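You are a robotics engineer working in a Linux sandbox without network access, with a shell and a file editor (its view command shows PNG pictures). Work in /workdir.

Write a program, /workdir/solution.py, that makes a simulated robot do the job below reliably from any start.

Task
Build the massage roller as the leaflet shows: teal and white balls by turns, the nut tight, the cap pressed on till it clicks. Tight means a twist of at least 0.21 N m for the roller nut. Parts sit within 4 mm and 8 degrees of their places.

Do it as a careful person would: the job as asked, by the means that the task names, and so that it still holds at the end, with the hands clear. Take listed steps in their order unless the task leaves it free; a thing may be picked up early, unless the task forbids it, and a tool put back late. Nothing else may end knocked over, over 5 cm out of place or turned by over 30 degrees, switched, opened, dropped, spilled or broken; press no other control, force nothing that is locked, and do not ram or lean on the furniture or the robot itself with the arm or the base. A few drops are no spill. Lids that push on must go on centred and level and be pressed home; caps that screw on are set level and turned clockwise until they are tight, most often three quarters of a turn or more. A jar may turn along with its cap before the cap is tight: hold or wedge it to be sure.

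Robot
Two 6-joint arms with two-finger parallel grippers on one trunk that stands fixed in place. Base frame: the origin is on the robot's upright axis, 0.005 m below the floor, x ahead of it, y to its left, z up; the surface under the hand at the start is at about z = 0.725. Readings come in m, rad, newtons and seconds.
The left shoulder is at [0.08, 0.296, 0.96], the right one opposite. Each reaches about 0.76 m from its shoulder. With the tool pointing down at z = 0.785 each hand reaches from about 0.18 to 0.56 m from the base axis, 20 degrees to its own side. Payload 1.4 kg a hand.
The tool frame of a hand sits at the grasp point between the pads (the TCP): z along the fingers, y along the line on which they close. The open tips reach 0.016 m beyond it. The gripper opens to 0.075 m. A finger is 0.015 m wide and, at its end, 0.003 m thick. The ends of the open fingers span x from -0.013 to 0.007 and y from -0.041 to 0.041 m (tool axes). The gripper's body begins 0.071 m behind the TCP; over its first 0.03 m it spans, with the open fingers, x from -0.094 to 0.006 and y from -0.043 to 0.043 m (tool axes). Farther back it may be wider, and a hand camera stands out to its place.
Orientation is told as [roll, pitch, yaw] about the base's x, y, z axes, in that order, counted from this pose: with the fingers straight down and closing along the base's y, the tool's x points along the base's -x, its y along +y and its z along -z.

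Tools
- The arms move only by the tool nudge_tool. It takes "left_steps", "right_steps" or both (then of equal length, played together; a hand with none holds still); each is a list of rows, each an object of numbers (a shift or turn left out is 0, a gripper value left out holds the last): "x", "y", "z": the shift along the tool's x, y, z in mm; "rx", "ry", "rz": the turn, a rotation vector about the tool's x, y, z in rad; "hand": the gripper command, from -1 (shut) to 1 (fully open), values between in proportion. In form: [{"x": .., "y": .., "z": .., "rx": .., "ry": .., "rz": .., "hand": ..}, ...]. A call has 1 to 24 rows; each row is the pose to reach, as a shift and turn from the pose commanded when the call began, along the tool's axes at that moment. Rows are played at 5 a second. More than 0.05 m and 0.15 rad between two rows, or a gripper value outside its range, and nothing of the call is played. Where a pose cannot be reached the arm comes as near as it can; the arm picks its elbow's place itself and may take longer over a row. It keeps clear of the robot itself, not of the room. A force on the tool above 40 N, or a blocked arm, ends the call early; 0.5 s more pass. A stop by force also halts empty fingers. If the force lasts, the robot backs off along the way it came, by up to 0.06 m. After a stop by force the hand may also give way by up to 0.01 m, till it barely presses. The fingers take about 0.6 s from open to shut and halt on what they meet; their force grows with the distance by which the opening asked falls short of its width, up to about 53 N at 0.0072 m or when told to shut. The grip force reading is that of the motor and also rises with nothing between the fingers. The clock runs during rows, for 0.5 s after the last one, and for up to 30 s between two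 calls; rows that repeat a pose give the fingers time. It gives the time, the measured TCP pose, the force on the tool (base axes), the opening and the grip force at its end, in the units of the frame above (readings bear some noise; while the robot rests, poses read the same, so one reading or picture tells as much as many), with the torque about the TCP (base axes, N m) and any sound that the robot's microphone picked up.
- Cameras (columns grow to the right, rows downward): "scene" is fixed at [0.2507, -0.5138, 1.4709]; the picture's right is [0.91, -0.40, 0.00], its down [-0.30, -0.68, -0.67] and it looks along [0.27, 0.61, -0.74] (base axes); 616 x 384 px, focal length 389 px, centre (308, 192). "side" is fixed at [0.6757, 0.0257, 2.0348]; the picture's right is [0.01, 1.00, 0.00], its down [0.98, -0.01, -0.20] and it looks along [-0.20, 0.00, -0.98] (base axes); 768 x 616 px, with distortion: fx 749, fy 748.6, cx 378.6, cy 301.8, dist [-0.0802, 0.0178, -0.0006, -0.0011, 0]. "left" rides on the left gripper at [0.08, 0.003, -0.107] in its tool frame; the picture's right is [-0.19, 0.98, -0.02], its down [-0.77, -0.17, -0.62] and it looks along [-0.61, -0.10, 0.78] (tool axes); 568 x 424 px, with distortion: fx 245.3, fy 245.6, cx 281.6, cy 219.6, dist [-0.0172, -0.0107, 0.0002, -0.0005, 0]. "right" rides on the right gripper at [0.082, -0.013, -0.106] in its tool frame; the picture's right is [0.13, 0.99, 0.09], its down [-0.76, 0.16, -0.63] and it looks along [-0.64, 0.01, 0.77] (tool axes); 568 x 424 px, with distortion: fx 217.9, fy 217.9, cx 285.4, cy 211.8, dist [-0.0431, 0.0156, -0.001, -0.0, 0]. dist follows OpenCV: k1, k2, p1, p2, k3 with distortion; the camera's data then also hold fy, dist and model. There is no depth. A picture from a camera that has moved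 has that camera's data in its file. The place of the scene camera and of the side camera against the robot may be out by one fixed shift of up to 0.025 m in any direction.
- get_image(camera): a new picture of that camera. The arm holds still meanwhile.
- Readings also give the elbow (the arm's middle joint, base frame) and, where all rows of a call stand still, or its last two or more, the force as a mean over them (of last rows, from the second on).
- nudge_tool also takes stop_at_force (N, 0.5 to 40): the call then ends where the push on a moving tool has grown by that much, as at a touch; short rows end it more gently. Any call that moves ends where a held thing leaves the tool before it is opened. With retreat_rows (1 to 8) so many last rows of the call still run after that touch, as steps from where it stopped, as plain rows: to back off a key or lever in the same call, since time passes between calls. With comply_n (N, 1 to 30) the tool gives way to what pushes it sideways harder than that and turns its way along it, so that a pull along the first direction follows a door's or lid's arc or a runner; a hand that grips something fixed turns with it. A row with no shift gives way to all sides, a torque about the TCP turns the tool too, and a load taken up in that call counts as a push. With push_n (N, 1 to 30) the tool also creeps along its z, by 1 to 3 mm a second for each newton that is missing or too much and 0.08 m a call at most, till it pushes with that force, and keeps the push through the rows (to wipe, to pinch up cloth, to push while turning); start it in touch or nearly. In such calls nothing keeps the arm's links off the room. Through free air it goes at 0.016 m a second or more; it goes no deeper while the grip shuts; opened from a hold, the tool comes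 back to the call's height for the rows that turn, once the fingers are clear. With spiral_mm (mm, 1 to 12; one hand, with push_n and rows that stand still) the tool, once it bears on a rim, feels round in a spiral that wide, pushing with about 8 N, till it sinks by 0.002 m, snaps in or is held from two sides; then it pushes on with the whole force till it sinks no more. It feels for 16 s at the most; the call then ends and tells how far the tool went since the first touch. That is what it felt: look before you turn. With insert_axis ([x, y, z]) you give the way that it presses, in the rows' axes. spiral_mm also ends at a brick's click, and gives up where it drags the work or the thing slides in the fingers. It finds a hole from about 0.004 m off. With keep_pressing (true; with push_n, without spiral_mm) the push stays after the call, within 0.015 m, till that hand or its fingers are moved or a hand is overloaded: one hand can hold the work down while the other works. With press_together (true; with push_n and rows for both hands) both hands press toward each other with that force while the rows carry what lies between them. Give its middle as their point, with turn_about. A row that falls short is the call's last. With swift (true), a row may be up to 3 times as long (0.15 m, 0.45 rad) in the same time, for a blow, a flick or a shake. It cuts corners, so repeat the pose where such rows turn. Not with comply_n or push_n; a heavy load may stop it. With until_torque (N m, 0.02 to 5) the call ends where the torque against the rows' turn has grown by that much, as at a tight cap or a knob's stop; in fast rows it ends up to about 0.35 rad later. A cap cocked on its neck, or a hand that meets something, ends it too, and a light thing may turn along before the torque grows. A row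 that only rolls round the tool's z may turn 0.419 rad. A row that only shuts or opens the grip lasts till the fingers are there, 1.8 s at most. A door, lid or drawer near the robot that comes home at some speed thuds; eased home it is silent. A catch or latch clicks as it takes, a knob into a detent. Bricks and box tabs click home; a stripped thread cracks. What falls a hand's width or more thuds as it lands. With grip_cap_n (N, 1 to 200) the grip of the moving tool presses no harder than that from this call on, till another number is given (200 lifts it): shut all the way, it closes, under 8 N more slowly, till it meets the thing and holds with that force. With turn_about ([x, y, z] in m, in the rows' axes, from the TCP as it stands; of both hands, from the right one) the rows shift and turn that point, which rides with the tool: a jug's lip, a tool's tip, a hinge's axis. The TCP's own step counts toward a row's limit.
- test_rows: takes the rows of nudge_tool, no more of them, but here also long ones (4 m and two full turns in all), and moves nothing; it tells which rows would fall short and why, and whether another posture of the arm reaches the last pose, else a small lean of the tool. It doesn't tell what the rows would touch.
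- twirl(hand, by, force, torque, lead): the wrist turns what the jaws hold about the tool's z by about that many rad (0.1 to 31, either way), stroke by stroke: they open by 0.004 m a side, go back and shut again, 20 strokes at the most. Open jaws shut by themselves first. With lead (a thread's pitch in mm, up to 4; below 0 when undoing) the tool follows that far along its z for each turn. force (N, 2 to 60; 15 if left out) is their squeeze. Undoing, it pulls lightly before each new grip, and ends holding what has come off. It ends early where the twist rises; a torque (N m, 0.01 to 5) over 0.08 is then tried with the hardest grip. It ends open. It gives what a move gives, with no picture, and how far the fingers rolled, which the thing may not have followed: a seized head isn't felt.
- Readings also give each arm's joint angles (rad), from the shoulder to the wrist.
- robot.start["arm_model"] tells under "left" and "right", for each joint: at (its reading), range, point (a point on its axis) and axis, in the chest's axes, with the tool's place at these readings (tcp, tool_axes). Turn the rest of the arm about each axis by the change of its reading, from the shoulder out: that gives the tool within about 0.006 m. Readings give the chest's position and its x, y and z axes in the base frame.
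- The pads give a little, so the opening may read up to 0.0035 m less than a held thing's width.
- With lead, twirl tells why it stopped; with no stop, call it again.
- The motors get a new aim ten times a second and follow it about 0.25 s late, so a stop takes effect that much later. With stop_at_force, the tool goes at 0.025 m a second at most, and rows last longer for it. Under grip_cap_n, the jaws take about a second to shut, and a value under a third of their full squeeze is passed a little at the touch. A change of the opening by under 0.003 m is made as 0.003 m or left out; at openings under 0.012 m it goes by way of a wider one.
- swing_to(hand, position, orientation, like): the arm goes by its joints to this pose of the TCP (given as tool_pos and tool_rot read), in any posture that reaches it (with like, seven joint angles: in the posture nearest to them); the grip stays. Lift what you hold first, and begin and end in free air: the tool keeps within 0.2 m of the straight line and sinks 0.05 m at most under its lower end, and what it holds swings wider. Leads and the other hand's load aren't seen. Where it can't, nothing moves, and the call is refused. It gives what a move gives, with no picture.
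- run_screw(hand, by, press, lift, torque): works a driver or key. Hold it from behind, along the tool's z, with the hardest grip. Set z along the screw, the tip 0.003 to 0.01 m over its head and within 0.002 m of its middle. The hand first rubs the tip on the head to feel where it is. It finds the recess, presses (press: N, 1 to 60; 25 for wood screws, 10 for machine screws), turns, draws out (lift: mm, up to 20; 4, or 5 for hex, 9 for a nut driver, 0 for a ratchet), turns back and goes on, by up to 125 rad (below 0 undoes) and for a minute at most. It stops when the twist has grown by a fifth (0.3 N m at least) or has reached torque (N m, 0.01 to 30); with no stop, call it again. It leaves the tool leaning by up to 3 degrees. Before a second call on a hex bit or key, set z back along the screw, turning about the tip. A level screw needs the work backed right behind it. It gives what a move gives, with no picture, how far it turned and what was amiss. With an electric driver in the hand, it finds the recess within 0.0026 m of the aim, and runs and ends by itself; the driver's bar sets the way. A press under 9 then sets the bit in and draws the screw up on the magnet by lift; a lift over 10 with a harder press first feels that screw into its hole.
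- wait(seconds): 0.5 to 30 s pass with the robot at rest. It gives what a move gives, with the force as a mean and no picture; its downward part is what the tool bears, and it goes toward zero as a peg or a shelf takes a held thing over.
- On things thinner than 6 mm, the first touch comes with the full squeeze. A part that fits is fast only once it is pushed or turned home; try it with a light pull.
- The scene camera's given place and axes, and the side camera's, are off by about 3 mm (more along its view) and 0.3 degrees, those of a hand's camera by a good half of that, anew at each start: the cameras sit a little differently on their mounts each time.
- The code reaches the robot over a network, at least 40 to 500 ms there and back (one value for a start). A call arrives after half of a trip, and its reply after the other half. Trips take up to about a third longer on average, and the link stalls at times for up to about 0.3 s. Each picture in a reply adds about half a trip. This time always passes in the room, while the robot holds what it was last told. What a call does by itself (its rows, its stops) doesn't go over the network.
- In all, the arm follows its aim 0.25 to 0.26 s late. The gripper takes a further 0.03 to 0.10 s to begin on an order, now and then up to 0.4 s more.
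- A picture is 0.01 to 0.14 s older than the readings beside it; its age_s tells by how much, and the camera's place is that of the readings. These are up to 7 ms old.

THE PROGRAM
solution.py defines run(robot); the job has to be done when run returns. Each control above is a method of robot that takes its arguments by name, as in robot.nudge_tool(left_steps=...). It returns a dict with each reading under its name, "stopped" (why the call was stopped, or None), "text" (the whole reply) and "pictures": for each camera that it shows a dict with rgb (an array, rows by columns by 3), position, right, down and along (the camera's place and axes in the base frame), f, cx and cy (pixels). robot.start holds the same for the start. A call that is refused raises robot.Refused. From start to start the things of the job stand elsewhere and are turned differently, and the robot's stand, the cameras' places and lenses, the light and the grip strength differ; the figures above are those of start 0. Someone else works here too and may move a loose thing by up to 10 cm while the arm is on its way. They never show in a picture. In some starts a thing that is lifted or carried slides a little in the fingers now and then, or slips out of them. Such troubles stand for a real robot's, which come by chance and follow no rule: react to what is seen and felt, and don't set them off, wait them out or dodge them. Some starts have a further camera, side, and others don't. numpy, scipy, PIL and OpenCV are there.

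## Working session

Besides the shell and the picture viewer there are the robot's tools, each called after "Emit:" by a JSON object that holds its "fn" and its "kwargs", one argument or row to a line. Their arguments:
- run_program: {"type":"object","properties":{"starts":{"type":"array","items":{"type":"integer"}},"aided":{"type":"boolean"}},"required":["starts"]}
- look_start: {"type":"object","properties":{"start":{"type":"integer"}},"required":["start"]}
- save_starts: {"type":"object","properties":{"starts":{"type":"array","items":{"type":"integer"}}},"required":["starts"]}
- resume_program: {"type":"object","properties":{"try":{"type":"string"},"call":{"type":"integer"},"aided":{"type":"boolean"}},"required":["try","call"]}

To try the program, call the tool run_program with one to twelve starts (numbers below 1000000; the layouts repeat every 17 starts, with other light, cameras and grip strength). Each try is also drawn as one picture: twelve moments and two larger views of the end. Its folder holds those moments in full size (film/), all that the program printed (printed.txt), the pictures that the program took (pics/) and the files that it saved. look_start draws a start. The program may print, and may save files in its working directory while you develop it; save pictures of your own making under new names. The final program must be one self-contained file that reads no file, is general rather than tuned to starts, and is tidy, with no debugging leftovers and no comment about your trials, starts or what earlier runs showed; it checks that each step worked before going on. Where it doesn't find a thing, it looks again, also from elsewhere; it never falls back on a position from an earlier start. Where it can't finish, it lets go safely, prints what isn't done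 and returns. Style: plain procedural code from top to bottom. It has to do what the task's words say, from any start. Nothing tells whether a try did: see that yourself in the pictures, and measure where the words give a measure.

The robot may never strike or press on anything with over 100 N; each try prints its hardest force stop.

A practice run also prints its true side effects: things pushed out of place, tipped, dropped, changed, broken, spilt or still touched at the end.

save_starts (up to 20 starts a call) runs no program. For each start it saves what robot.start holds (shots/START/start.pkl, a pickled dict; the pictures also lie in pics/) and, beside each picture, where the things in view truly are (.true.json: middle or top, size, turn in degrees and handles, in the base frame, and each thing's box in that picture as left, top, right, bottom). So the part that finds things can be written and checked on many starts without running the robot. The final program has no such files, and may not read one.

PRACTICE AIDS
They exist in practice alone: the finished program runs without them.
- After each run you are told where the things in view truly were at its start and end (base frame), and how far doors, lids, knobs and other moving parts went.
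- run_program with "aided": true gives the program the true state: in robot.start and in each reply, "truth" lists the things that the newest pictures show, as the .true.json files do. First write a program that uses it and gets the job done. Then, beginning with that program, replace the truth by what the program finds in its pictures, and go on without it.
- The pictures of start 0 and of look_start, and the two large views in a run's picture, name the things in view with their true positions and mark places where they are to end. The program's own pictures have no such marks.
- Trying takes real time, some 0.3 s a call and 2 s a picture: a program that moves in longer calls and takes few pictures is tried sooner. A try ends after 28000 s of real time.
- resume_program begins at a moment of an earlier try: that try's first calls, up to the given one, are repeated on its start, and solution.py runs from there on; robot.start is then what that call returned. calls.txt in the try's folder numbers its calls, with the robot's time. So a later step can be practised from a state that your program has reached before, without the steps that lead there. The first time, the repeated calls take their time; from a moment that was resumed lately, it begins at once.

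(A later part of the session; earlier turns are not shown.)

```bash
cd /workdir && cat src/70_skills.py
```

```text
# ---------------------------------------------------------------- taking a part and setting it down

def holding(arm):
    """Whether the fingers stand as far apart as the part is wide that they should hold."""
    return arm["held"] is not None and -5 < arm["gap"] - GRIPS[arm["held"]["kind"]][1] < 1.5


def pinched_at(grip):
    """Where along its axis a part lies between the fingertips."""
    return apply(inverse(grip), 8 * UP)[2]


def let_go(arm, spare=6):
    """Opens the fingers a little and draws the hand straight up."""
    if arm["press"]:
        press(arm, 0)
    set_gap(arm, max(arm["gap"] + 1.5, 10) + spare)
    arm["held"] = None
    lift(arm, np.clip(195 - tool_now(arm)[2, 3], 40, 110))


def pick_up(cell, way):
    """Takes a loose part, looking at it anew on the way down; False if it isn't there or isn't held."""
    arm, part, T = way["arm"], way["part"], way["T"]
    kind, others = part["kind"], everything_but(cell, part)
    if not travel(cell, arm, reach(arm, shifted(way["tool"], 50 * UP), 0.02), way["gap"]):
        return False
    for height in (50, 28, 0):
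        views = [look(cell, arm)]
        seen, support = fit_shape(views, SHAPES[kind], T, shifts(1.5, 1.5, 0.4), others)
        note('pick', height, support, seen[:3, 3] - T[:3, 3], views[0]['score'], has_colour(views, kind, seen))
        if support < (0.33 if height and kind != "rod" else 0.2):
            lift(arm, 60 - height)
            return False
        T = seen
        goal = T @ inverse(way["T"]) @ way["tool"]
        if height == 50:
            slide(arm, shifted(goal, 28 * UP), 8)
        elif height == 28:
            trim(arm, 0 * UP, goal[:3, 3], 2.5)
            slide(arm, goal, 8)
            trim(arm, 0 * UP, goal[:3, 3], 1.5)
    if kind == "rod" and T[2, 2] < 0.7:     # it is so thin that the fingertips have to be right down
        sink(arm, 0 * UP, goal[2, 3] - 6, 1)
        press(arm, 2.5)
    set_gap(arm, 0)
    if arm["press"]:
        press(arm, 0)
    arm["held"] = {"kind": kind, "grip": inverse(tool_now(arm)) @ goal @ way["grip"]}
    note('gap', arm['gap'], arm['held']['grip'][:3, 3] - way['grip'][:3, 3])
    arm["held"]["grip"][1, 3] -= apply(arm["held"]["grip"], pinched_at(way["grip"]) * UP)[1]
    if not holding(arm):
        let_go(arm)
        return False
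    cell["loose"] = [other for other in cell["loose"] if other is not part]
    lift(arm, 70)
    return holding(arm)


def see_held(cell, arm, views):
    """Measures how the part sits in the fingers, where it may have slid; False if it doesn't show."""
    tool, held = tool_now(arm), arm["held"]
    shape, guess = SHAPES[held["kind"]], tool @ held["grip"]
    lean = {"rod": 0.04, "disc": 0.12, "washer": 0.12, "nut": 0.12}.get(held["kind"], 0)    # the others' doesn't show
    firm = np.vstack([shifts(1.2, 1.2, 1.0), tilts(min(lean, 0.02)), turn(UP, 0.03)])
    swing = np.r_[np.cross(tool[:3, 1], -pinched_at(held["grip"]) * guess[:3, 2]), tool[:3, 1]]
    slid = np.vstack([shifts(3, 0.7, 3) @ np.kron(np.eye(2), tool[:3, :3].T), lean * swing])
    T, support = fit_shape(views, shape, guess, firm, cell["fitted"])
    other = fit_shape(views, shape, guess, slid, cell["fitted"])[0]
    other, better = fit_shape(views, shape, other, firm, cell["fitted"])
    note('  held', support, difference(guess, T) * (1, 1, 1, 1e3, 1e3, 1e3), 'wide', better - support, (difference(T, other) * (1, 1, 1, 1e3, 1e3, 1e3)).round(), [int(v['score']) for v in views])
    if better > support + 0.07:
        note('SLID', better, support, difference(held['grip'], inverse(tool) @ other))
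        T, support = other, better
    if support > 0.25:
        held["grip"] = inverse(tool) @ T
    put('held', (held['kind'], tool, guess, T))
    return support > 0.25


def tool_for(arm, T):
    """The tool pose that brings the held part to T."""
    return T @ inverse(arm["held"]["grip"])


def set_down(cell, arm, rest=None):
    """Sets the held part down at rest, or else on a free spot, and lets go of it."""
    kind, grip = arm["held"]["kind"], arm["held"]["grip"]
    if rest is None:
        spheres, random = obstacles(cell, arm), np.random.default_rng(cell["surveys"])
        rest = (cheapest(way_to_set_down(arm, kind, grip, spheres, random) for _ in range(800)) or {}).get("rest")
    note('SET DOWN', rest is not None and rest[:3, 2:].T.ravel())
    if rest is None or not travel(cell, arm, reach(arm, shifted(tool_for(arm, rest), 35 * UP), 0.01)):
        return False
    see_held(cell, arm, [look(cell, arm)])
    slide(arm, shifted(tool_for(arm, rest), 4 * UP), 6)
    sink(arm, arm["held"]["grip"][:3, 3], rest[2, 3] - 0.3, 1)
    let_go(arm, 10)
    return True


# ---------------------------------------------------------------- fitting a part

# Where a part is aimed, try after try, along the hand's heading and across it. Most aims fall short,
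# since a part that bears on a rim creeps ahead as the wrist gives way.
AIMS = vec((-0.3, 0, 0), (-2.2, 0, 0), (-1.2, 1.8, 0), (-1.2, -1.8, 0), (1.4, 0, 0), (-4.2, 0, 0), (-0.8, 0, 0))


def look_with_both(cell):
    return [look(cell, arm) for arm in cell["arms"]]


def lower_end(arm):
    return apply(arm["held"]["grip"], bottom(arm["held"]["kind"]) * UP)


def end_now(arm):
    return apply(tool_now(arm), lower_end(arm))


def see_mouth(cell, views, seat):
    """Where a part enters its seat: the top of a hole, of a rod, which may lean, or of the post."""
    find_base(cell, views)
    host, mouth = cell["fitted"][0], vec(*seat["place"][:2], seat["mouth"])
    freedom = np.vstack([shifts(0.5, 0.5, 0.3), tilts(0.004)])
    if "ball" in seat["kind"]:
        top, rods = apply(host["T"], mouth), [part for part in cell["fitted"] if part["kind"] == "rod"]
        host = min(rods, key=lambda rod: norm(rod["T"][:3, 3] - top))
        mouth, freedom = 53 * UP, vec((0.9, 0, 0, 0, 0.02, 0), (0, 0.9, 0, -0.02, 0, 0), (0, 0, 0.4, 0, 0, 0))
    others = [part for part in cell["fitted"] if part is not host] + held_parts(cell)
    return apply(fit_shape(views, SHAPES[host["kind"]], host["T"], freedom, others)[0], mouth)


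def line_up(cell, arm, seat, aim):
    """Brings the held part's lower end over the seat, as both cameras see it; returns the mouth, or None."""
    tolerance = 1.3 if seat["kind"] == "rod" else 0.6
    for _ in range(3):
        views = look_with_both(cell)
        if not see_held(cell, arm, views):
            return None
        mouth = see_mouth(cell, views, seat)
        before = end_now(arm)
        trim(arm, lower_end(arm), mouth + aim, tolerance, True)
        note('trimmed by', end_now(arm) - before, 'over', before[2] - mouth[2], 'mouth', mouth)
        if norm(end_now(arm) - before) < 2.5 * tolerance:
            break
    return mouth


def sink_in(arm, level):
    """Lowers the held part's end to this level, feeling for the hole if it comes to bear on its rim."""
    if sink(arm, lower_end(arm), level, 2):
        return True
    note('FEEL', end_now(arm))
    return feel_round(arm, lower_end(arm), 1.5, 4) and sink(arm, lower_end(arm), level, 3)


def enter(cell, way):
    """Starts the held part on its seat: into its hole, or over its rod or the post."""
    arm, seat = way["arm"], way["seat"]
    watcher, entry = arm["other"], seat["mouth"] - bottom(seat["kind"]) - seat["place"][2]
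    if not travel(cell, arm, reach(arm, tool_for(arm, over_seat(cell, way, entry + 25)), 0.01)):
        return False
    mouth = over_seat(cell, way, seat["mouth"] - seat["place"][2])[:3, 3]
    travel(cell, watcher, watch_posture(cell, watcher, mouth), 75)
    arm["clicked"] = False
    for aim in AIMS @ rot(-way["heading"] * UP):
        views = look_with_both(cell)
        if not (holding(arm) and see_held(cell, arm, views) and find_base(cell, views)):
            return False
        slide(arm, tool_for(arm, over_seat(cell, way, entry + 7)), 5)
        mouth = line_up(cell, arm, seat, aim)
        sunk = mouth is not None and sink_in(arm, mouth[2] - 6.5)
        if arm["clicked"]:      # it is fast: lifting it now would lift the base
            return True
        if sunk and holding(arm):
            see_held(cell, arm, look_with_both(cell))
            miss = (end_now(arm) - over_seat(cell, way, 0)[:3, 3]) * (1, 1, 0)
            note('entered', end_now(arm) - mouth)
            if norm(miss) < (8 if "ball" in seat["kind"] else 6) and end_now(arm)[2] < mouth[2] - 4:
                beyond_play = unit(miss) * max(norm(miss) - 3.5, 0)
                arm["held"]["grip"] = shifted(arm["held"]["grip"], -beyond_play @ tool_now(arm)[:3, :3])
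                return True
        note('RETRY', end_now(arm), mouth)
        lift(arm, seat["mouth"] + 22 - end_now(arm)[2])
    return False


def over_seat(cell, way, height):
    """The pose of a part that is this high over its seat."""
    return cell["fitted"][0]["T"] @ pose(rot((way["heading"] - way["yaw"]) * UP), way["seat"]["place"] + height * UP)


def lower(cell, way):
    """Guides a part that has entered down to its seat; a ball slides the last of the way by itself."""
    arm, kind = way["arm"], way["seat"]["kind"]
    level = way["seat"]["place"][2] + bottom(kind) + (way["drop"] if "ball" in kind else 0)
    if end_now(arm)[2] > level + 12:
        slide(arm, tool_for(arm, over_seat(cell, way, 17 if kind == "disc" else way["drop"] + 2)), 6, free=False)
    for twist in (0.06, -0.06, 0.12, -0.12, 0.18, -0.18, 0) if kind == "disc" else ():
        if sink(arm, lower_end(arm), level + 3, 3):
            break
        note('TWIST', twist)
        slide(arm, tool_for(arm, changed(over_seat(cell, way, 6), turn(UP, twist)[0])), 3, free=False)
    sink(arm, lower_end(arm), level + 1.5, 3)


def press_till_click(arm):
    """Presses harder and harder, rocking a little toward the end, and listens for the cap's click."""
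    for force in range(5, 33, 3):
        if arm["clicked"] or not press(arm, force) or force > 24 and not feel_round(arm, FINGERTIPS, 1, 3):
            break
        note('  press', force, spot_slopes(arm, FINGERTIPS)[0], arm['reply'][arm['hand'] + '_force'], arm['gap'])
    press(arm, 0)
    return arm["clicked"]


def sits(cell, views, way):
    """Whether the pictures show the part on its seat."""
    find_base(cell, views)
    kind, seated = way["seat"]["kind"], over_seat(cell, way, 0)
    T, support = fit_shape(views, SHAPES[kind], seated, shifts(1.2, 1.2, 1.2), cell["fitted"])
    note('SITS', kind, support, T[:3, 3] - seated[:3, 3])
    return support > (0.35 if kind == "rod" else 0.43) and norm(T[:3, 3] - seated[:3, 3]) < 4


def fit_part(cell, way):
    """Takes a part to its seat and lets go of it there; True if it is then seen to sit."""
    arm, kind = way["arm"], way["seat"]["kind"]
    if not (pick_up(cell, way) and enter(cell, way)):
        return False
    lower(cell, way)
    clicked = kind == "cap" and press_till_click(arm)
    let_go(arm)
    if not (sits(cell, look_with_both(cell), way) or sits(cell, survey(cell), way)):
        return False
    cell["fitted"].append({"kind": kind, "T": over_seat(cell, way, 0), "clicked": clicked})
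    return True


# ---------------------------------------------------------------- tightening the nut

TIGHT = 0.4             # N m beyond the twist of the nut running free; 0.21 are asked for
HOLD_DOWN = 16          # N with which the hand presses on the nut, so that the base doesn't turn along


def round_post(arm, nut, pitch, start, end, step):
    """The postures that take a hand, with its fingers about the nut, from one heading to another."""
    headings = np.linspace(start, end, int(abs(end - start) / step) + 2)[1:]
    path = [reach(arm, grip_pose(nut, tilted(heading, pitch)), 0.01) for heading in headings]
    return [q for q in path if q is not None]


def heading_of(arm):
    x, y = tool_now(arm)[:2, 1]
    return np.arctan2(-x, y)


def see_nut(cell, drop):
    """Measures the nut's place on the post, where it should have come down by drop."""
    views = look_with_both(cell)
    find_base(cell, views)
    *others, nut = cell["fitted"]
    guess = shifted(nut["T"], -min(drop, nut["T"][2, 3] - NUT_DOWN) * UP)
    nut["T"][2, 3] = fit_shape(views, SHAPES["nut"], guess, shifts(0.5, 0.5, 0.7), others)[0][2, 3]
    note('NUT', nut['T'][:3, 3])
    return nut


def stroke(arm, nut, strokes, twists):
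    """Grips the nut and turns it clockwise a little at a time; returns how far the twist has risen."""
    set_gap(arm, 0)
    arm["held"] = {"kind": "nut", "grip": inverse(tool_now(arm)) @ nut["T"]}
    heading, risen = heading_of(arm), 0.0
    going = holding(arm) and press(arm, HOLD_DOWN)
    while going and heading > strokes["to"] + 0.05 and risen < TIGHT:
        snug = len(twists) > 5 and twists[-1] - np.median(twists) > 0.1
        end = max(heading - (0.1 if snug else 0.4), strokes["to"])
        path = round_post(arm, nut, strokes["pitch"], heading, end, 0.04 if snug else 0.11)
        going, heading = bool(path) and follow(arm, path, 1, free=False), end
        twists.append(arm["reply"][arm["hand"] + "_moment"][2])
        risen = twists[-1] - np.median(twists)
        note('  turn', round(heading_of(arm), 2), twists[-1], arm['reply'][arm['hand'] + '_force'], (tool_now(arm) @ arm['held']['grip'])[:3, 3] - nut['T'][:3, 3], arm['gap'])
        going = going and not (snug and min(twists[-4:]) > np.median(twists) + 0.1 and twists[-1] < twists[-4] + 0.1)
    press(arm, 0)
    set_gap(arm, GRIPS["nut"][1] + SPARE_GAP)
    arm["held"] = None
    return risen


def run_nut_down(cell, twists):
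    """Turns the nut stroke by stroke; True once it is tight and is seen to lie on the washer."""
    park(cell)
    nut = cell["fitted"][-1]
    strokes = plan_strokes(cell, nut)
    if strokes is None:
        return False
    arm, pitch, turned = strokes["arm"], strokes["pitch"], 0.0
    note('STROKES', arm['hand'], pitch, strokes['from'], strokes['to'])
    watcher, middle = arm["other"], tilted((strokes["from"] + strokes["to"]) / 2, pitch)
    if not travel(cell, arm, reach(arm, shifted(grip_pose(nut, middle), 40 * UP), 0.01), GRIPS["nut"][1] + SPARE_GAP):
        return False
    sweep = round_post(arm, nut, pitch, strokes["from"] + 0.3, strokes["to"], 0.3)
    travel(cell, watcher, watch_posture(cell, watcher, nut["T"][:3, 3] + 3 * UP, sweep), 75)
    look(cell, arm)
    slide(arm, grip_pose(nut, middle), 8)
    tight = False
    while not tight and len(twists) < 220:
        heading = heading_of(arm)
        back = np.pi / 4 * np.floor((strokes["from"] + 0.15 - heading) / (np.pi / 4))
        path = round_post(arm, nut, pitch, heading, heading + back, 0.12)
        if not (path and follow(arm, path)):
            break
        nut, count = see_nut(cell, THREAD_PITCH * turned / (2 * np.pi)), len(twists)
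        trim(arm, 0 * UP, grip_pose(nut, tool_now(arm)[:3, :3])[:3, 3], 1.2)
        mark(cell, 'stroke')
        tight = stroke(arm, nut, strokes, twists) >= TIGHT
        turned = heading + back - heading_of(arm)
        if len(twists) == count:
            break
    lift(arm, 45)
    return tight and see_nut(cell, THREAD_PITCH * turned / (2 * np.pi))["T"][2, 3] < NUT_DOWN + 1.5


def tighten_nut(cell):
    twists = []
    for _ in range(4):
        if run_nut_down(cell, twists):
            return True
        note('MISHAP NOT DOWN')
        survey(cell)
    return False


# ---------------------------------------------------------------- pressing the cap on

def press_cap(cell):
    """Sets the shut fingertips on the middle of the cap and presses it home; True if it clicks."""
    park(cell)
    top, options = apply(cell["fitted"][-1]["T"], 8 * UP), []
    for arm, pitch, heading in itertools.product(cell["arms"], (0.3, 0.45, 0.6, 0.75, 0.9), HEADINGS):
        R = tilted(heading, pitch)
        q = reach(arm, pose(R, top + 25 * UP - R @ FINGERTIPS))
        room = 0 if q is None else clearance(arm, q, 1, obstacles(cell, arm))
        options += [(unease(arm, q, room) + pitch, arm, q, R)] if room > 10 else []
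    _, arm, above, R = min(options, key=lambda option: option[0], default=(0, arm, None, None))
    for _ in range(4):
        if not travel(cell, arm, above, 0):
            break
        find_base(cell, [look(cell, arm)])
        top = apply(cell["fitted"][-1]["T"], 8 * UP)
        slide(arm, pose(R, top + 8 * UP - R @ FINGERTIPS), 5)
        look(cell, arm)
        trim(arm, FINGERTIPS, top, 0.8, True)
        arm["clicked"] = False
        bears = not sink(arm, FINGERTIPS, top[2] - 7, 2)
        note('ON CAP', arm['hand'], np.arccos(-R[2, 2]), bears, spot_slopes(arm, FINGERTIPS)[0] - top)
        if bears and norm((apply(tool_now(arm), FINGERTIPS) - top)[:2]) < 2.5:
            press_till_click(arm)
        lift(arm, 25)
        if arm["clicked"]:
            return True
    return False


# ---------------------------------------------------------------- the job

def free_hands(cell):
    """Sets down whatever a hand still holds."""
    for arm in cell["arms"]:
        if arm["held"] and arm["gap"] > 3:
            travel(cell, arm["other"], posture(arm["other"], HOME))
            if not set_down(cell, arm):
                let_go(arm)
        arm["held"] = None


def fill_seats(cell, seats):
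    """Fits a part to each of these seats; after any mishap it looks the board over again."""
    seats, mishaps = list(seats), 0
    while seats and mishaps < 12:
        park(cell)
        cell['seats'] = seats; mark(cell, 'part')
        way = plan(cell, seats)
        if way is None or way["cost"] > 30:
            way = cheapest([way, plan_relay(cell, seats)])
        note('PLAN', way and (way['arm']['hand'], way['part']['kind'], way['part']['T'][:3, 3], way['part']['T'][2, 2], way['seat']['place'] if 'seat' in way else way['rest'][:3, 2:].T.ravel(), vec(way['pitch'], way['yaw'], way.get('heading', 9), way.get('drop', 0), way['cost'])))
        if way and "seat" in way and fit_part(cell, way):
            seats = [seat for seat in seats if seat is not way["seat"]]
            continue
        if way and "rest" in way and pick_up(cell, way):
            set_down(cell, way["arm"], way["rest"])
        note('MISHAP')
        mishaps += 1
        cell["failed"] += [way["tool"]] if way else []
        cell["doubted"] += [part["T"][:3, 3] for part in ([way["part"]] if way else needed_for(cell, seats))]
        free_hands(cell)
        survey(cell)
    return not seats


def build(cell, undone):
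    """Goes through the leaflet's steps, striking each off the list as it is done."""
    if not find_board(cell):
        return
    survey(cell)
    for name in list(undone):
        cell['undone'] = undone
        if not fill_seats(cell, STEPS[name]):
            return
        if name == "the nut" and not tighten_nut(cell):
            return
        if name == "the cap" and not (cell["fitted"][-1]["clicked"] or press_cap(cell)):
            return
        undone.remove(name)


def run(robot):
    left, right = make_arm(robot, "left"), make_arm(robot, "right")
    left["other"], right["other"] = right, left
    cell = {"robot": robot, "arms": [left, right], "surveys": 0, "failed": [], "doubted": [],
            "fitted": [{"kind": "base", "T": np.eye(4)}], "loose": []}
    undone = list(STEPS)
    try:
        build(cell, undone)
    except robot.Refused as refusal:
        print("The robot refused a call:", refusal)
    free_hands(cell)
    park(cell)
    print("Not done: " + ", ".join(undone) + "." if undone else "The massage roller is built.")
```

```bash
cd /workdir && cat src/47_space.py src/60_survey.py src/65_plan.py
```

```text
# ---------------------------------------------------------------- keeping clear

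FIXTURES = np.vstack([np.c_[PEGS - 3 * UP, np.full(len(PEGS), 4.5)], np.c_[SOCKETS - 7 * UP, np.full(4, 9.5)],
                      [(x, y, FOOT_TOP - 5, 5.5) for x in range(-50, 51, 10) for y in range(-50, 51, 10)
                       if np.hypot(x, y) > DRUM_RADIUS]])
BODY_EDGE = (150, 945)      # x and z of the upper front edge of the robot's body, in the base frame
# Spheres round a hand, in tool axes: good enough for the other arm to keep away from.
HAND_BEADS = vec(*[(x, side * y, z, radius) for side in (-1, 1) for x, y, z, radius in (
    (0, 12, 0, 18), (0, 36, 0, 18), (-14, 30, -32, 32), (-18, 30, -72, 38), (-68, 22, -86, 36), (-44, 0, -125, 44))])


def link_beads(arm, q):
    """Spheres round an arm's links, its camera and the camera's stalk."""
    T, _, points = true_chain(arm, q)
    joints = np.c_[points[1:], (55, 52, 45, 44, 44)]
    stalk = np.linspace((*apply(T @ arm["mount"], -12 * UP), 21), (*apply(T, -100 * UP), 12), 6)
    return np.vstack([np.linspace(a, b, count) for a, b, count in zip(joints, joints[1:], (5, 8, 3, 2))] + [stalk])


def arm_beads(arm, q):
    return np.vstack([link_beads(arm, q), np.c_[apply(true_chain(arm, q)[0], HAND_BEADS[:, :3]), HAND_BEADS[:, 3]]])


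def everything_but(cell, part):
    return [other for other in cell["fitted"] + cell["loose"] if other is not part]


def obstacles(cell, arm, without=None, berth=30):
    """Spheres round everything that this arm has to keep off; the other arm gets a wide berth."""
    other = arm["other"]
    return np.vstack([FIXTURES, arm_beads(other, other["q"]) + (0, 0, 0, berth)]
                     + [beads_at(part["kind"], part["T"]) for part in everything_but(cell, without)])


def hand_spacing(T, gap, spheres):
    """The least gap between a hand at T and these spheres."""
    p = apply(inverse(T), spheres[:, :3])
    near = norm(p - (-35, 0, -65)) < spheres[:, 3] + 135
    p, radii = p[near], spheres[near, 3]
    mirrored = np.c_[p[:, 0], np.abs(p[:, 1]) - gap / 2, p[:, 2]]
    return min(((points @ planes[:, :3].T + planes[:, 3]).max(1) - radii).min(initial=40)
               for points, bodies in ((mirrored, FINGER), (p, PALM)) for _, planes in bodies)


def elbow_room(points, radii):
    """How far spheres stay from the leaflet behind the board and, if they can, from the mat's sides."""
    x, y, z = points.T
    beside = np.max([MAT[2] + 25 - np.abs(y), z - 80, -50 - x], 0) - radii
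    return np.minimum(BOARD[1] + 15 + z / 4 - x - radii, beside.clip(2)).min()


def body_room(arm, q):
    """How far the hand and its camera stay from the robot's body, beyond the berth that the robot keeps."""
    T = forward(arm, q)
    points = apply(T, np.vstack([arm["mount"][:3, 3], HAND_BEADS[:, :3]]))
    return (norm((points[:, ::2] - BODY_EDGE).clip(0)) - np.r_[25, HAND_BEADS[:, 3]] - 28).min()


def clearance(arm, q, gap, spheres, held=None):
    """How far an arm, and what it carries, stays from everything; the fingertips may near the ground."""
    T, bodies = true_chain(arm, q)[0], link_beads(arm, q)
    if held:
        bodies = np.vstack([bodies, beads_at(held["kind"], T @ held["grip"])])
    corners = np.vstack(hand_corners(gap))
    bulk = np.vstack([bodies, np.pad(apply(T, corners[corners[:, 2] < -20]), ((0, 0), (0, 1)), constant_values=4)])
    return min(hand_spacing(T, gap, spheres), spacing(bodies, spheres), body_room(arm, q),
               (bulk[:, 2] - bulk[:, 3] - ground_level(bulk)).min(), elbow_room(bulk[:, :3], bulk[:, 3]))


# ---------------------------------------------------------------- the survey

# Poses of the left hand, mirrored for the right: x and y in the base frame, height, yaw, pitch.
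HOME = (280, 400, 200, -0.5, 0.0)
FIRST_LOOKS = [(370, 200, 240, -0.4, 0.0), (340, 140, 250, 0.0, 0.0), (400, 260, 240, -0.7, 0.1),
               (400, 130, 230, -0.5, 0.1), (320, 240, 230, 0.3, 0.2), (310, 150, 230, -0.8, 0.2)]
SURVEY = [(400, 270, 200, -0.9, 0.1), (450, 170, 210, 0.0, 0.2), (350, 130, 190, 0.6, 0.0),
          (270, 60, 190, -0.2, 0.0), (280, 290, 160, 0.0, 0.0), (380, 330, 150, -0.6, 0.45)]


def posture(arm, place):
    x, y, height, yaw, pitch = place
    goal = arm["base"] @ pose(tilted(arm["side"] * yaw, pitch), (x, arm["side"] * y, 0))
    goal[2, 3] = height
    return reach(arm, goal, 0.04)


def visit(arm, place):
    """Takes an empty hand that is above all parts to one of these poses."""
    q = posture(arm, place)
    return q is not None and follow(arm, joint_path(arm, arm["q"], q), 4, 1)


def find_board(cell):
    for arm in sorted(cell["arms"], key=lambda arm: abs(tool_now(arm)[1, 3])):
        visit(arm, FIRST_LOOKS[0])
    for arm in cell["arms"]:
        for place in FIRST_LOOKS:
            visit(arm, place)
            if look(cell, arm):
                break
    return all(arm["sightings"] for arm in cell["arms"])


def park(cell):
    """Takes both hands out to their own sides, the one farther from the roller first."""
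    for arm in sorted(cell["arms"], key=lambda arm: -norm(tool_now(arm)[:2, 3])):
        q = posture(arm, HOME)
        if q is not None and norm(q - arm["q"]) > 0.1 and travel(cell, arm, q):
            hold_here(arm)


def survey(cell):
    """Looks the board over, each time from other places, and notes where the base and the loose parts are."""
    views, random = [], np.random.default_rng(cell["surveys"])
    for arm in cell["arms"]:
        park(cell)
        for place in SURVEY:
            q = posture(arm, place + min(cell["surveys"], 1) * random.uniform(-1, 1, 5) * (35, 35, 10, 0.3, 0.1))
            if q is not None and clearance(arm, q, 1, obstacles(cell, arm)) > 1 and travel(cell, arm, q, 1):
                views.append(look(cell, arm))
    park(cell)
    cell["surveys"] += 1
    views = [view for view in views + [look_from_above(cell)] if view]
    if views:
        layers = {z: edge_map(views, z) for z in MAP_LEVELS}
        cell.setdefault("first views", views)
        cell.setdefault("first layers", layers)
        found = find_base(cell, views, likely_poses(layers, "base")[:6])
        cell["loose"] = find_parts(cell, views, layers) if found else []
    note('SURVEY', len(views), len(cell['loose']), [(p['kind'][:2], *p['T'][:3, 3].round().astype(int).tolist(), round(p['T'][2, 2], 1), round(p['rank'], 2)) for p in cell['loose']])
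    return views


# ---------------------------------------------------------------- choosing a hand and a grip

# Where along its axis a part is gripped, how wide it is there, and the hand's best pitch against it.
GRIPS = {"rod": (43, 8, 1.05), "teal ball": (0, 30.4, 0.45), "white ball": (0, 30.4, 0.45), "disc": (0, 23.6, 0.4),
         "washer": (0, 21.2, 0.3), "nut": (0, 29.5, 0.4), "cap": (0, 17, 0.4)}
SPARE_GAP = 15          # by how much the fingers open wider than what they go round
HEADINGS = np.arange(-np.pi, np.pi, np.pi / 20)
DISTANCES = (215, 240, 265, 290, 320, 360, 400, 440)    # from which the other hand may watch


def bottom(kind):
    return SHAPES[kind]["solids"][0][1]


def grip_pose(part, R, height=0):
    """The tool pose with axes R that has this spot of the part's axis as deep in the fingers as the ground allows."""
    width, spot = GRIPS[part["kind"]][1], apply(part["T"], height * UP)
    tips = vec(*itertools.product((-3, 7), np.outer((-0.5, 0.5), (width, width + SPARE_GAP + 6)).ravel(), [15.5]))
    floor = spot[2] - 6.2 if part["kind"] == "disc" else TABLE_Z if part["kind"] == "rod" else MAT_Z + 0.5
    for depth in np.arange(3, 17.1, 0.5):
        T = pose(R, spot - R @ (depth / 4 - 1.5, 0, depth))
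        ends = apply(T, tips)
        if (ends[:, 2] > np.maximum(ground_level(ends), floor) + (16 - depth) / 4).all():
            return T
    return None


def holds_on(part, anywhere):
    """Where the fingers may close on a part: its pose, the spot along its axis and how far it swings as they do.

    A fallen rod may be met askew, as it then swings into line by itself.
    """
    kind, axis, place = part["kind"], part["T"][:3, 2], part["T"][:3, 3]
    if kind == "disc" or axis[2] > 0.95:
        return [(part["T"], GRIPS[kind][0], 0)]
    ends = [axis, -axis] if kind not in ("nut", "cap") and axis[2] < 0.7 else [axis]
    poses = [pose(leaning(np.arctan2(y, x), np.arccos(np.clip(z, -1, 1))), place) for x, y, z in ends]
    if kind != "rod":
        return [(T, 0, 0) for T in poses]
    return itertools.product(poses, (GRIPS[kind][0], 28, 10)[:3 if anywhere else 1], np.linspace(-0.9, 0.9, 9))


def unease(arm, q, room):
    """What speaks against a posture: little room round it, a stretched elbow, joints near their ends."""
    spare = np.minimum(q - arm["range"][0], arm["range"][1] - q)
    return (7 / (room + 1)) ** 2 + ((0.12 / spare) ** 2).sum() + (q[4] - np.pi / 2) ** 2 + 8 * max(q[2] - 2.2, 0) ** 2


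def cheapest(ways):
    return min(filter(None, ways), key=lambda way: way["cost"], default=None)


def misgivings(cell, tool):
    """What speaks against a tool pose for being like those with which a mishap began."""
    changes = [difference(failed, tool) for failed in cell["failed"]]
    return sum(1 + 4 * np.exp(-(norm(change[3:]) / 0.4) ** 2) for change in changes if norm(change[:3]) < 25)


def ways_to_take(cell, arm, part, pitches, anywhere=False):
    """The ways in which a hand can take a loose part, by its pitch against the part's axis."""
    kind, spheres, width = part["kind"], obstacles(cell, arm, part), GRIPS[part["kind"]][1]
    fallen = kind == "rod" and part["T"][2, 2] < 0.7
    ways, yaws, spare = [], (0, np.pi) if fallen else HEADINGS, 0.025 if fallen else 0.06
    for (T, height, swing), pitch, yaw in itertools.product(holds_on(part, anywhere), pitches, yaws):
        axes, spot = rot(swing * UP) @ T[:3, :3], apply(T, height * UP)
        R, swung = axes @ tilted(yaw, pitch), pose(axes, spot - height * axes[:, 2])
        if R[2, 2] > -0.15 or reach(arm, pose(R, spot - 10 * R[:, 2]), 0) is None:
            continue
        tool = grip_pose(dict(part, T=T), R, height)
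        q = None if tool is None else reach(arm, tool, spare)
        if q is None or reach(arm, shifted(tool, 50 * UP), spare) is None:
            continue
        gap = width + SPARE_GAP + 35 * swing ** 2
        closing = [hand_spacing(tool, less, spheres) + 2 for less in (width, 0.6 * gap)]
        room = min(clearance(arm, q, gap, spheres), *closing)
        if room > 0.5:
            sweep = np.vstack([beads_at(kind, changed(T, share * difference(T, swung))) for share in (0.3, 0.65, 1)])
            cost = unease(arm, q, room) + (spot - tool[:3, 3]) @ R[:, 2] / 8 + misgivings(cell, tool)
            ways.append({"arm": arm, "part": part, "pitch": pitch, "yaw": yaw, "tool": tool, "gap": gap, "T": T,
                         "grip": inverse(tool) @ swung,
                         "cost": cost + abs(swing) * (8 if spacing(sweep, spheres) > 0 else 50)})
    return ways


def ways_to_fit(cell, arm, seat, pitch, spheres):
    """The headings at which a hand of this pitch can fit a part, and how low it can follow it."""
    height, width, best_pitch = GRIPS[seat["kind"]]
    resting = {"kind": seat["kind"], "T": resting_pose(seat["kind"], np.eye(3))}
    gripping = grip_pose(resting, tilted(0, pitch), height)
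    entry = seat["mouth"] - bottom(seat["kind"]) - seat["place"][2]
    ways = []
    for yaw in [] if gripping is None else HEADINGS:
        tool = cell["fitted"][0]["T"] @ pose(rot(yaw * UP), seat["place"]) @ inverse(resting["T"]) @ gripping
        q = reach(arm, shifted(tool, (entry + 25) * UP))
        if q is None:
            continue
        options = []
        for drop in np.arange(0, entry - 9, 6) if "ball" in seat["kind"] else [5]:
            low = reach(arm, shifted(tool, drop * UP))
            if low is not None and hand_spacing(shifted(tool, drop * UP), width, spheres) > 1:
                room = clearance(arm, low, width + 5, spheres)
                options += [(unease(arm, q, room / 1.5) + drop / 40, drop)] * int(room > 1.5)
        if options:
            cost, drop = min(options)
            ways.append({"seat": seat, "heading": yaw, "drop": drop, "cost": cost + 6 * (pitch - best_pitch) ** 2})
    return ways


def plan(cell, seats):
    """The best way to take a loose part straight to one of these seats, or None."""
    plans = []
    for arm in cell["arms"]:
        arm["offset"], spheres, fits = np.zeros(6), obstacles(cell, arm), {}
        for part in cell["loose"]:
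            fitting = [k for k, seat in enumerate(seats) if seat["kind"] == part["kind"]]
            steepest = 1.0 if part["T"][2, 2] > 0.95 and part["kind"] != "rod" else 1.5
            for take in ways_to_take(cell, arm, part, np.arange(0.15, steepest, 0.15)) if fitting else []:
                for k in fitting:
                    if (k, take["pitch"]) not in fits:
                        fits[k, take["pitch"]] = ways_to_fit(cell, arm, seats[k], take["pitch"], spheres)
                    plans += [{**take, **fit, "cost": take["cost"] + fit["cost"]} for fit in fits[k, take["pitch"]]
                              if part["kind"] != "disc" or abs(wrap(fit["heading"] - take["yaw"], np.pi / 2)) < 0.01]
    return cheapest(plans)


def way_to_set_down(arm, kind, grip, spheres, random):
    """A free spot, picked at random, where a part in this grip can be set down upright or on its side."""
    spot, pitch = random.uniform((-145, -225, 0), (40, 225, 0)), np.arctan2(-grip[0, 2], -grip[2, 2])
    upright = 0 < pitch < 1.45 if kind == "rod" else abs(pitch) < 1.1
    heading = np.arctan2(*(spot - apply(arm["base"], arm["shoulder"]))[1::-1]) + random.normal()
    R = tilted(heading, pitch if upright else pitch - np.sign(pitch) * np.pi / 2)
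    T = shifted(resting_pose(kind, R @ grip[:3, :3]), spot)
    tool = T @ inverse(grip)
    q = reach(arm, tool)
    if q is None or reach(arm, shifted(tool, 40 * UP)) is None or spacing(beads_at(kind, T), spheres) < 9:
        return None
    room = clearance(arm, q, GRIPS[kind][1] + SPARE_GAP, spheres)
    if room < 1.5 or apply(tool, FINGER[0][0])[:, 2].min() < -3:
        return None
    return {"rest": T, "cost": unease(arm, q, room) + 3 * (not upright)}


def needed_for(cell, seats):
    return [part for part in cell["loose"] if any(seat["kind"] == part["kind"] for seat in seats)]


def plan_relay(cell, seats):
    """A way to set a part down elsewhere, or turned over, so that it can be taken to its seat from there."""
    random, plans, tried = np.random.default_rng(cell["surveys"]), [], 0
    takes = [take for arm in cell["arms"] for part in needed_for(cell, seats)
             for take in ways_to_take(cell, arm, part, np.arange(-3.0, 3.2, 0.15), anywhere=True)]
    for take in random.choice(takes, 3000) if takes else []:
        arm, part = take["arm"], take["part"]
        put = way_to_set_down(arm, part["kind"], take["grip"], obstacles(cell, arm, part), random)
        if put:
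            onward = plan(dict(cell, fitted=everything_but(cell, part), loose=[dict(part, T=put["rest"])]), seats)
            plans += [{**take, **put, "cost": take["cost"] + put["cost"] + onward["cost"]}] if onward else []
            tried += 1
        if len(plans) == 25 or tried == 120:
            break
    return cheapest(plans)


def plan_strokes(cell, nut):
    """The hand, its pitch and the headings between which it can turn the nut farthest in one stroke."""
    options = []
    for arm, pitch in itertools.product(cell["arms"], (0.3, 0.45, 0.6, 0.75, 0.9, 1.05)):
        spheres, costs = obstacles(cell, arm, nut), []
        for heading in HEADINGS:
            tool = grip_pose(nut, tilted(heading, pitch))
            q = reach(arm, tool)
            free = q is not None and reach(arm, shifted(tool, 15 * UP)) is not None
            room = clearance(arm, q, GRIPS["nut"][1] + SPARE_GAP, spheres) if free else 0
            costs.append(unease(arm, q, room + 5) if room > 1.5 else np.inf)
        for first, count in itertools.product(range(len(HEADINGS) - 15), (5, 10, 15)):
            cost = max(costs[first:first + count + 1]) + 45 / count + 2 * pitch
            options.append((cost, {"arm": arm, "pitch": pitch, "from": HEADINGS[first + count], "to": HEADINGS[first]}))
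    cost, strokes = min(options, key=lambda option: option[0])
    return strokes if cost < np.inf else None


def watch_posture(cell, arm, target, sweep=()):
    """Joint angles from which this arm sees the target from another side than the working hand does.

    It keeps clear of the other arm as that rises, sinks and goes through the postures in sweep.
    """
    worker = arm["other"]
    spheres = np.vstack([obstacles(cell, arm)] + [arm_beads(worker, worker["q"]) + (0, 0, z, 30) for z in (-60, 30)]
                        + [arm_beads(worker, q) + (0, 0, -30, 40) for q in sweep])
    own_ray = target - (tool_now(worker) @ worker["mount"])[:3, 3]
    small = [part["T"][:3, 3] for part in held_parts(cell) if part["kind"] == "cap"]    # one finger can hide it
    ring = circle(target + 3 * UP, UP, 7, 8)
    options = []
    for yaw, dip, pitch, far in itertools.product(HEADINGS, (0.55, 0.75), (0.2, 0.45, 0.7), DISTANCES):
        R = tilted(yaw, pitch)
        eye = target - far * rot(yaw * UP) @ (np.cos(dip), 0, -np.sin(dip))
        square = abs(np.sin(yaw - np.arctan2(own_ray[1], own_ray[0])))
        q = reach(arm, pose(R, eye - R @ arm["mount"][:3, 3])) if square > 0.5 and 0.9 < dip + pitch < 1.3 else None
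        room = -1 if q is None else clearance(arm, q, 75, spheres)
        if room > 14:
            hidden = np.any([hides(SHAPES[part["kind"]], part["T"], ring, eye, 1) for part in cell["fitted"]], 0).mean()
            for spot in [spot for centre in small for spot in circle(centre, unit(eye - target), 7, 6)]:
                ray = np.c_[np.linspace(spot, spot + 40 * unit(eye - target), 20), np.ones(20)]
                hidden += 0.5 * (hand_spacing(tool_now(worker), worker["gap"], ray) < 0)
            options.append((unease(arm, q, room - 10) + (far / 150 / square) ** 2 + 12 * hidden, q))
    return min(options, key=lambda option: option[0], default=(0, None))[1]
```

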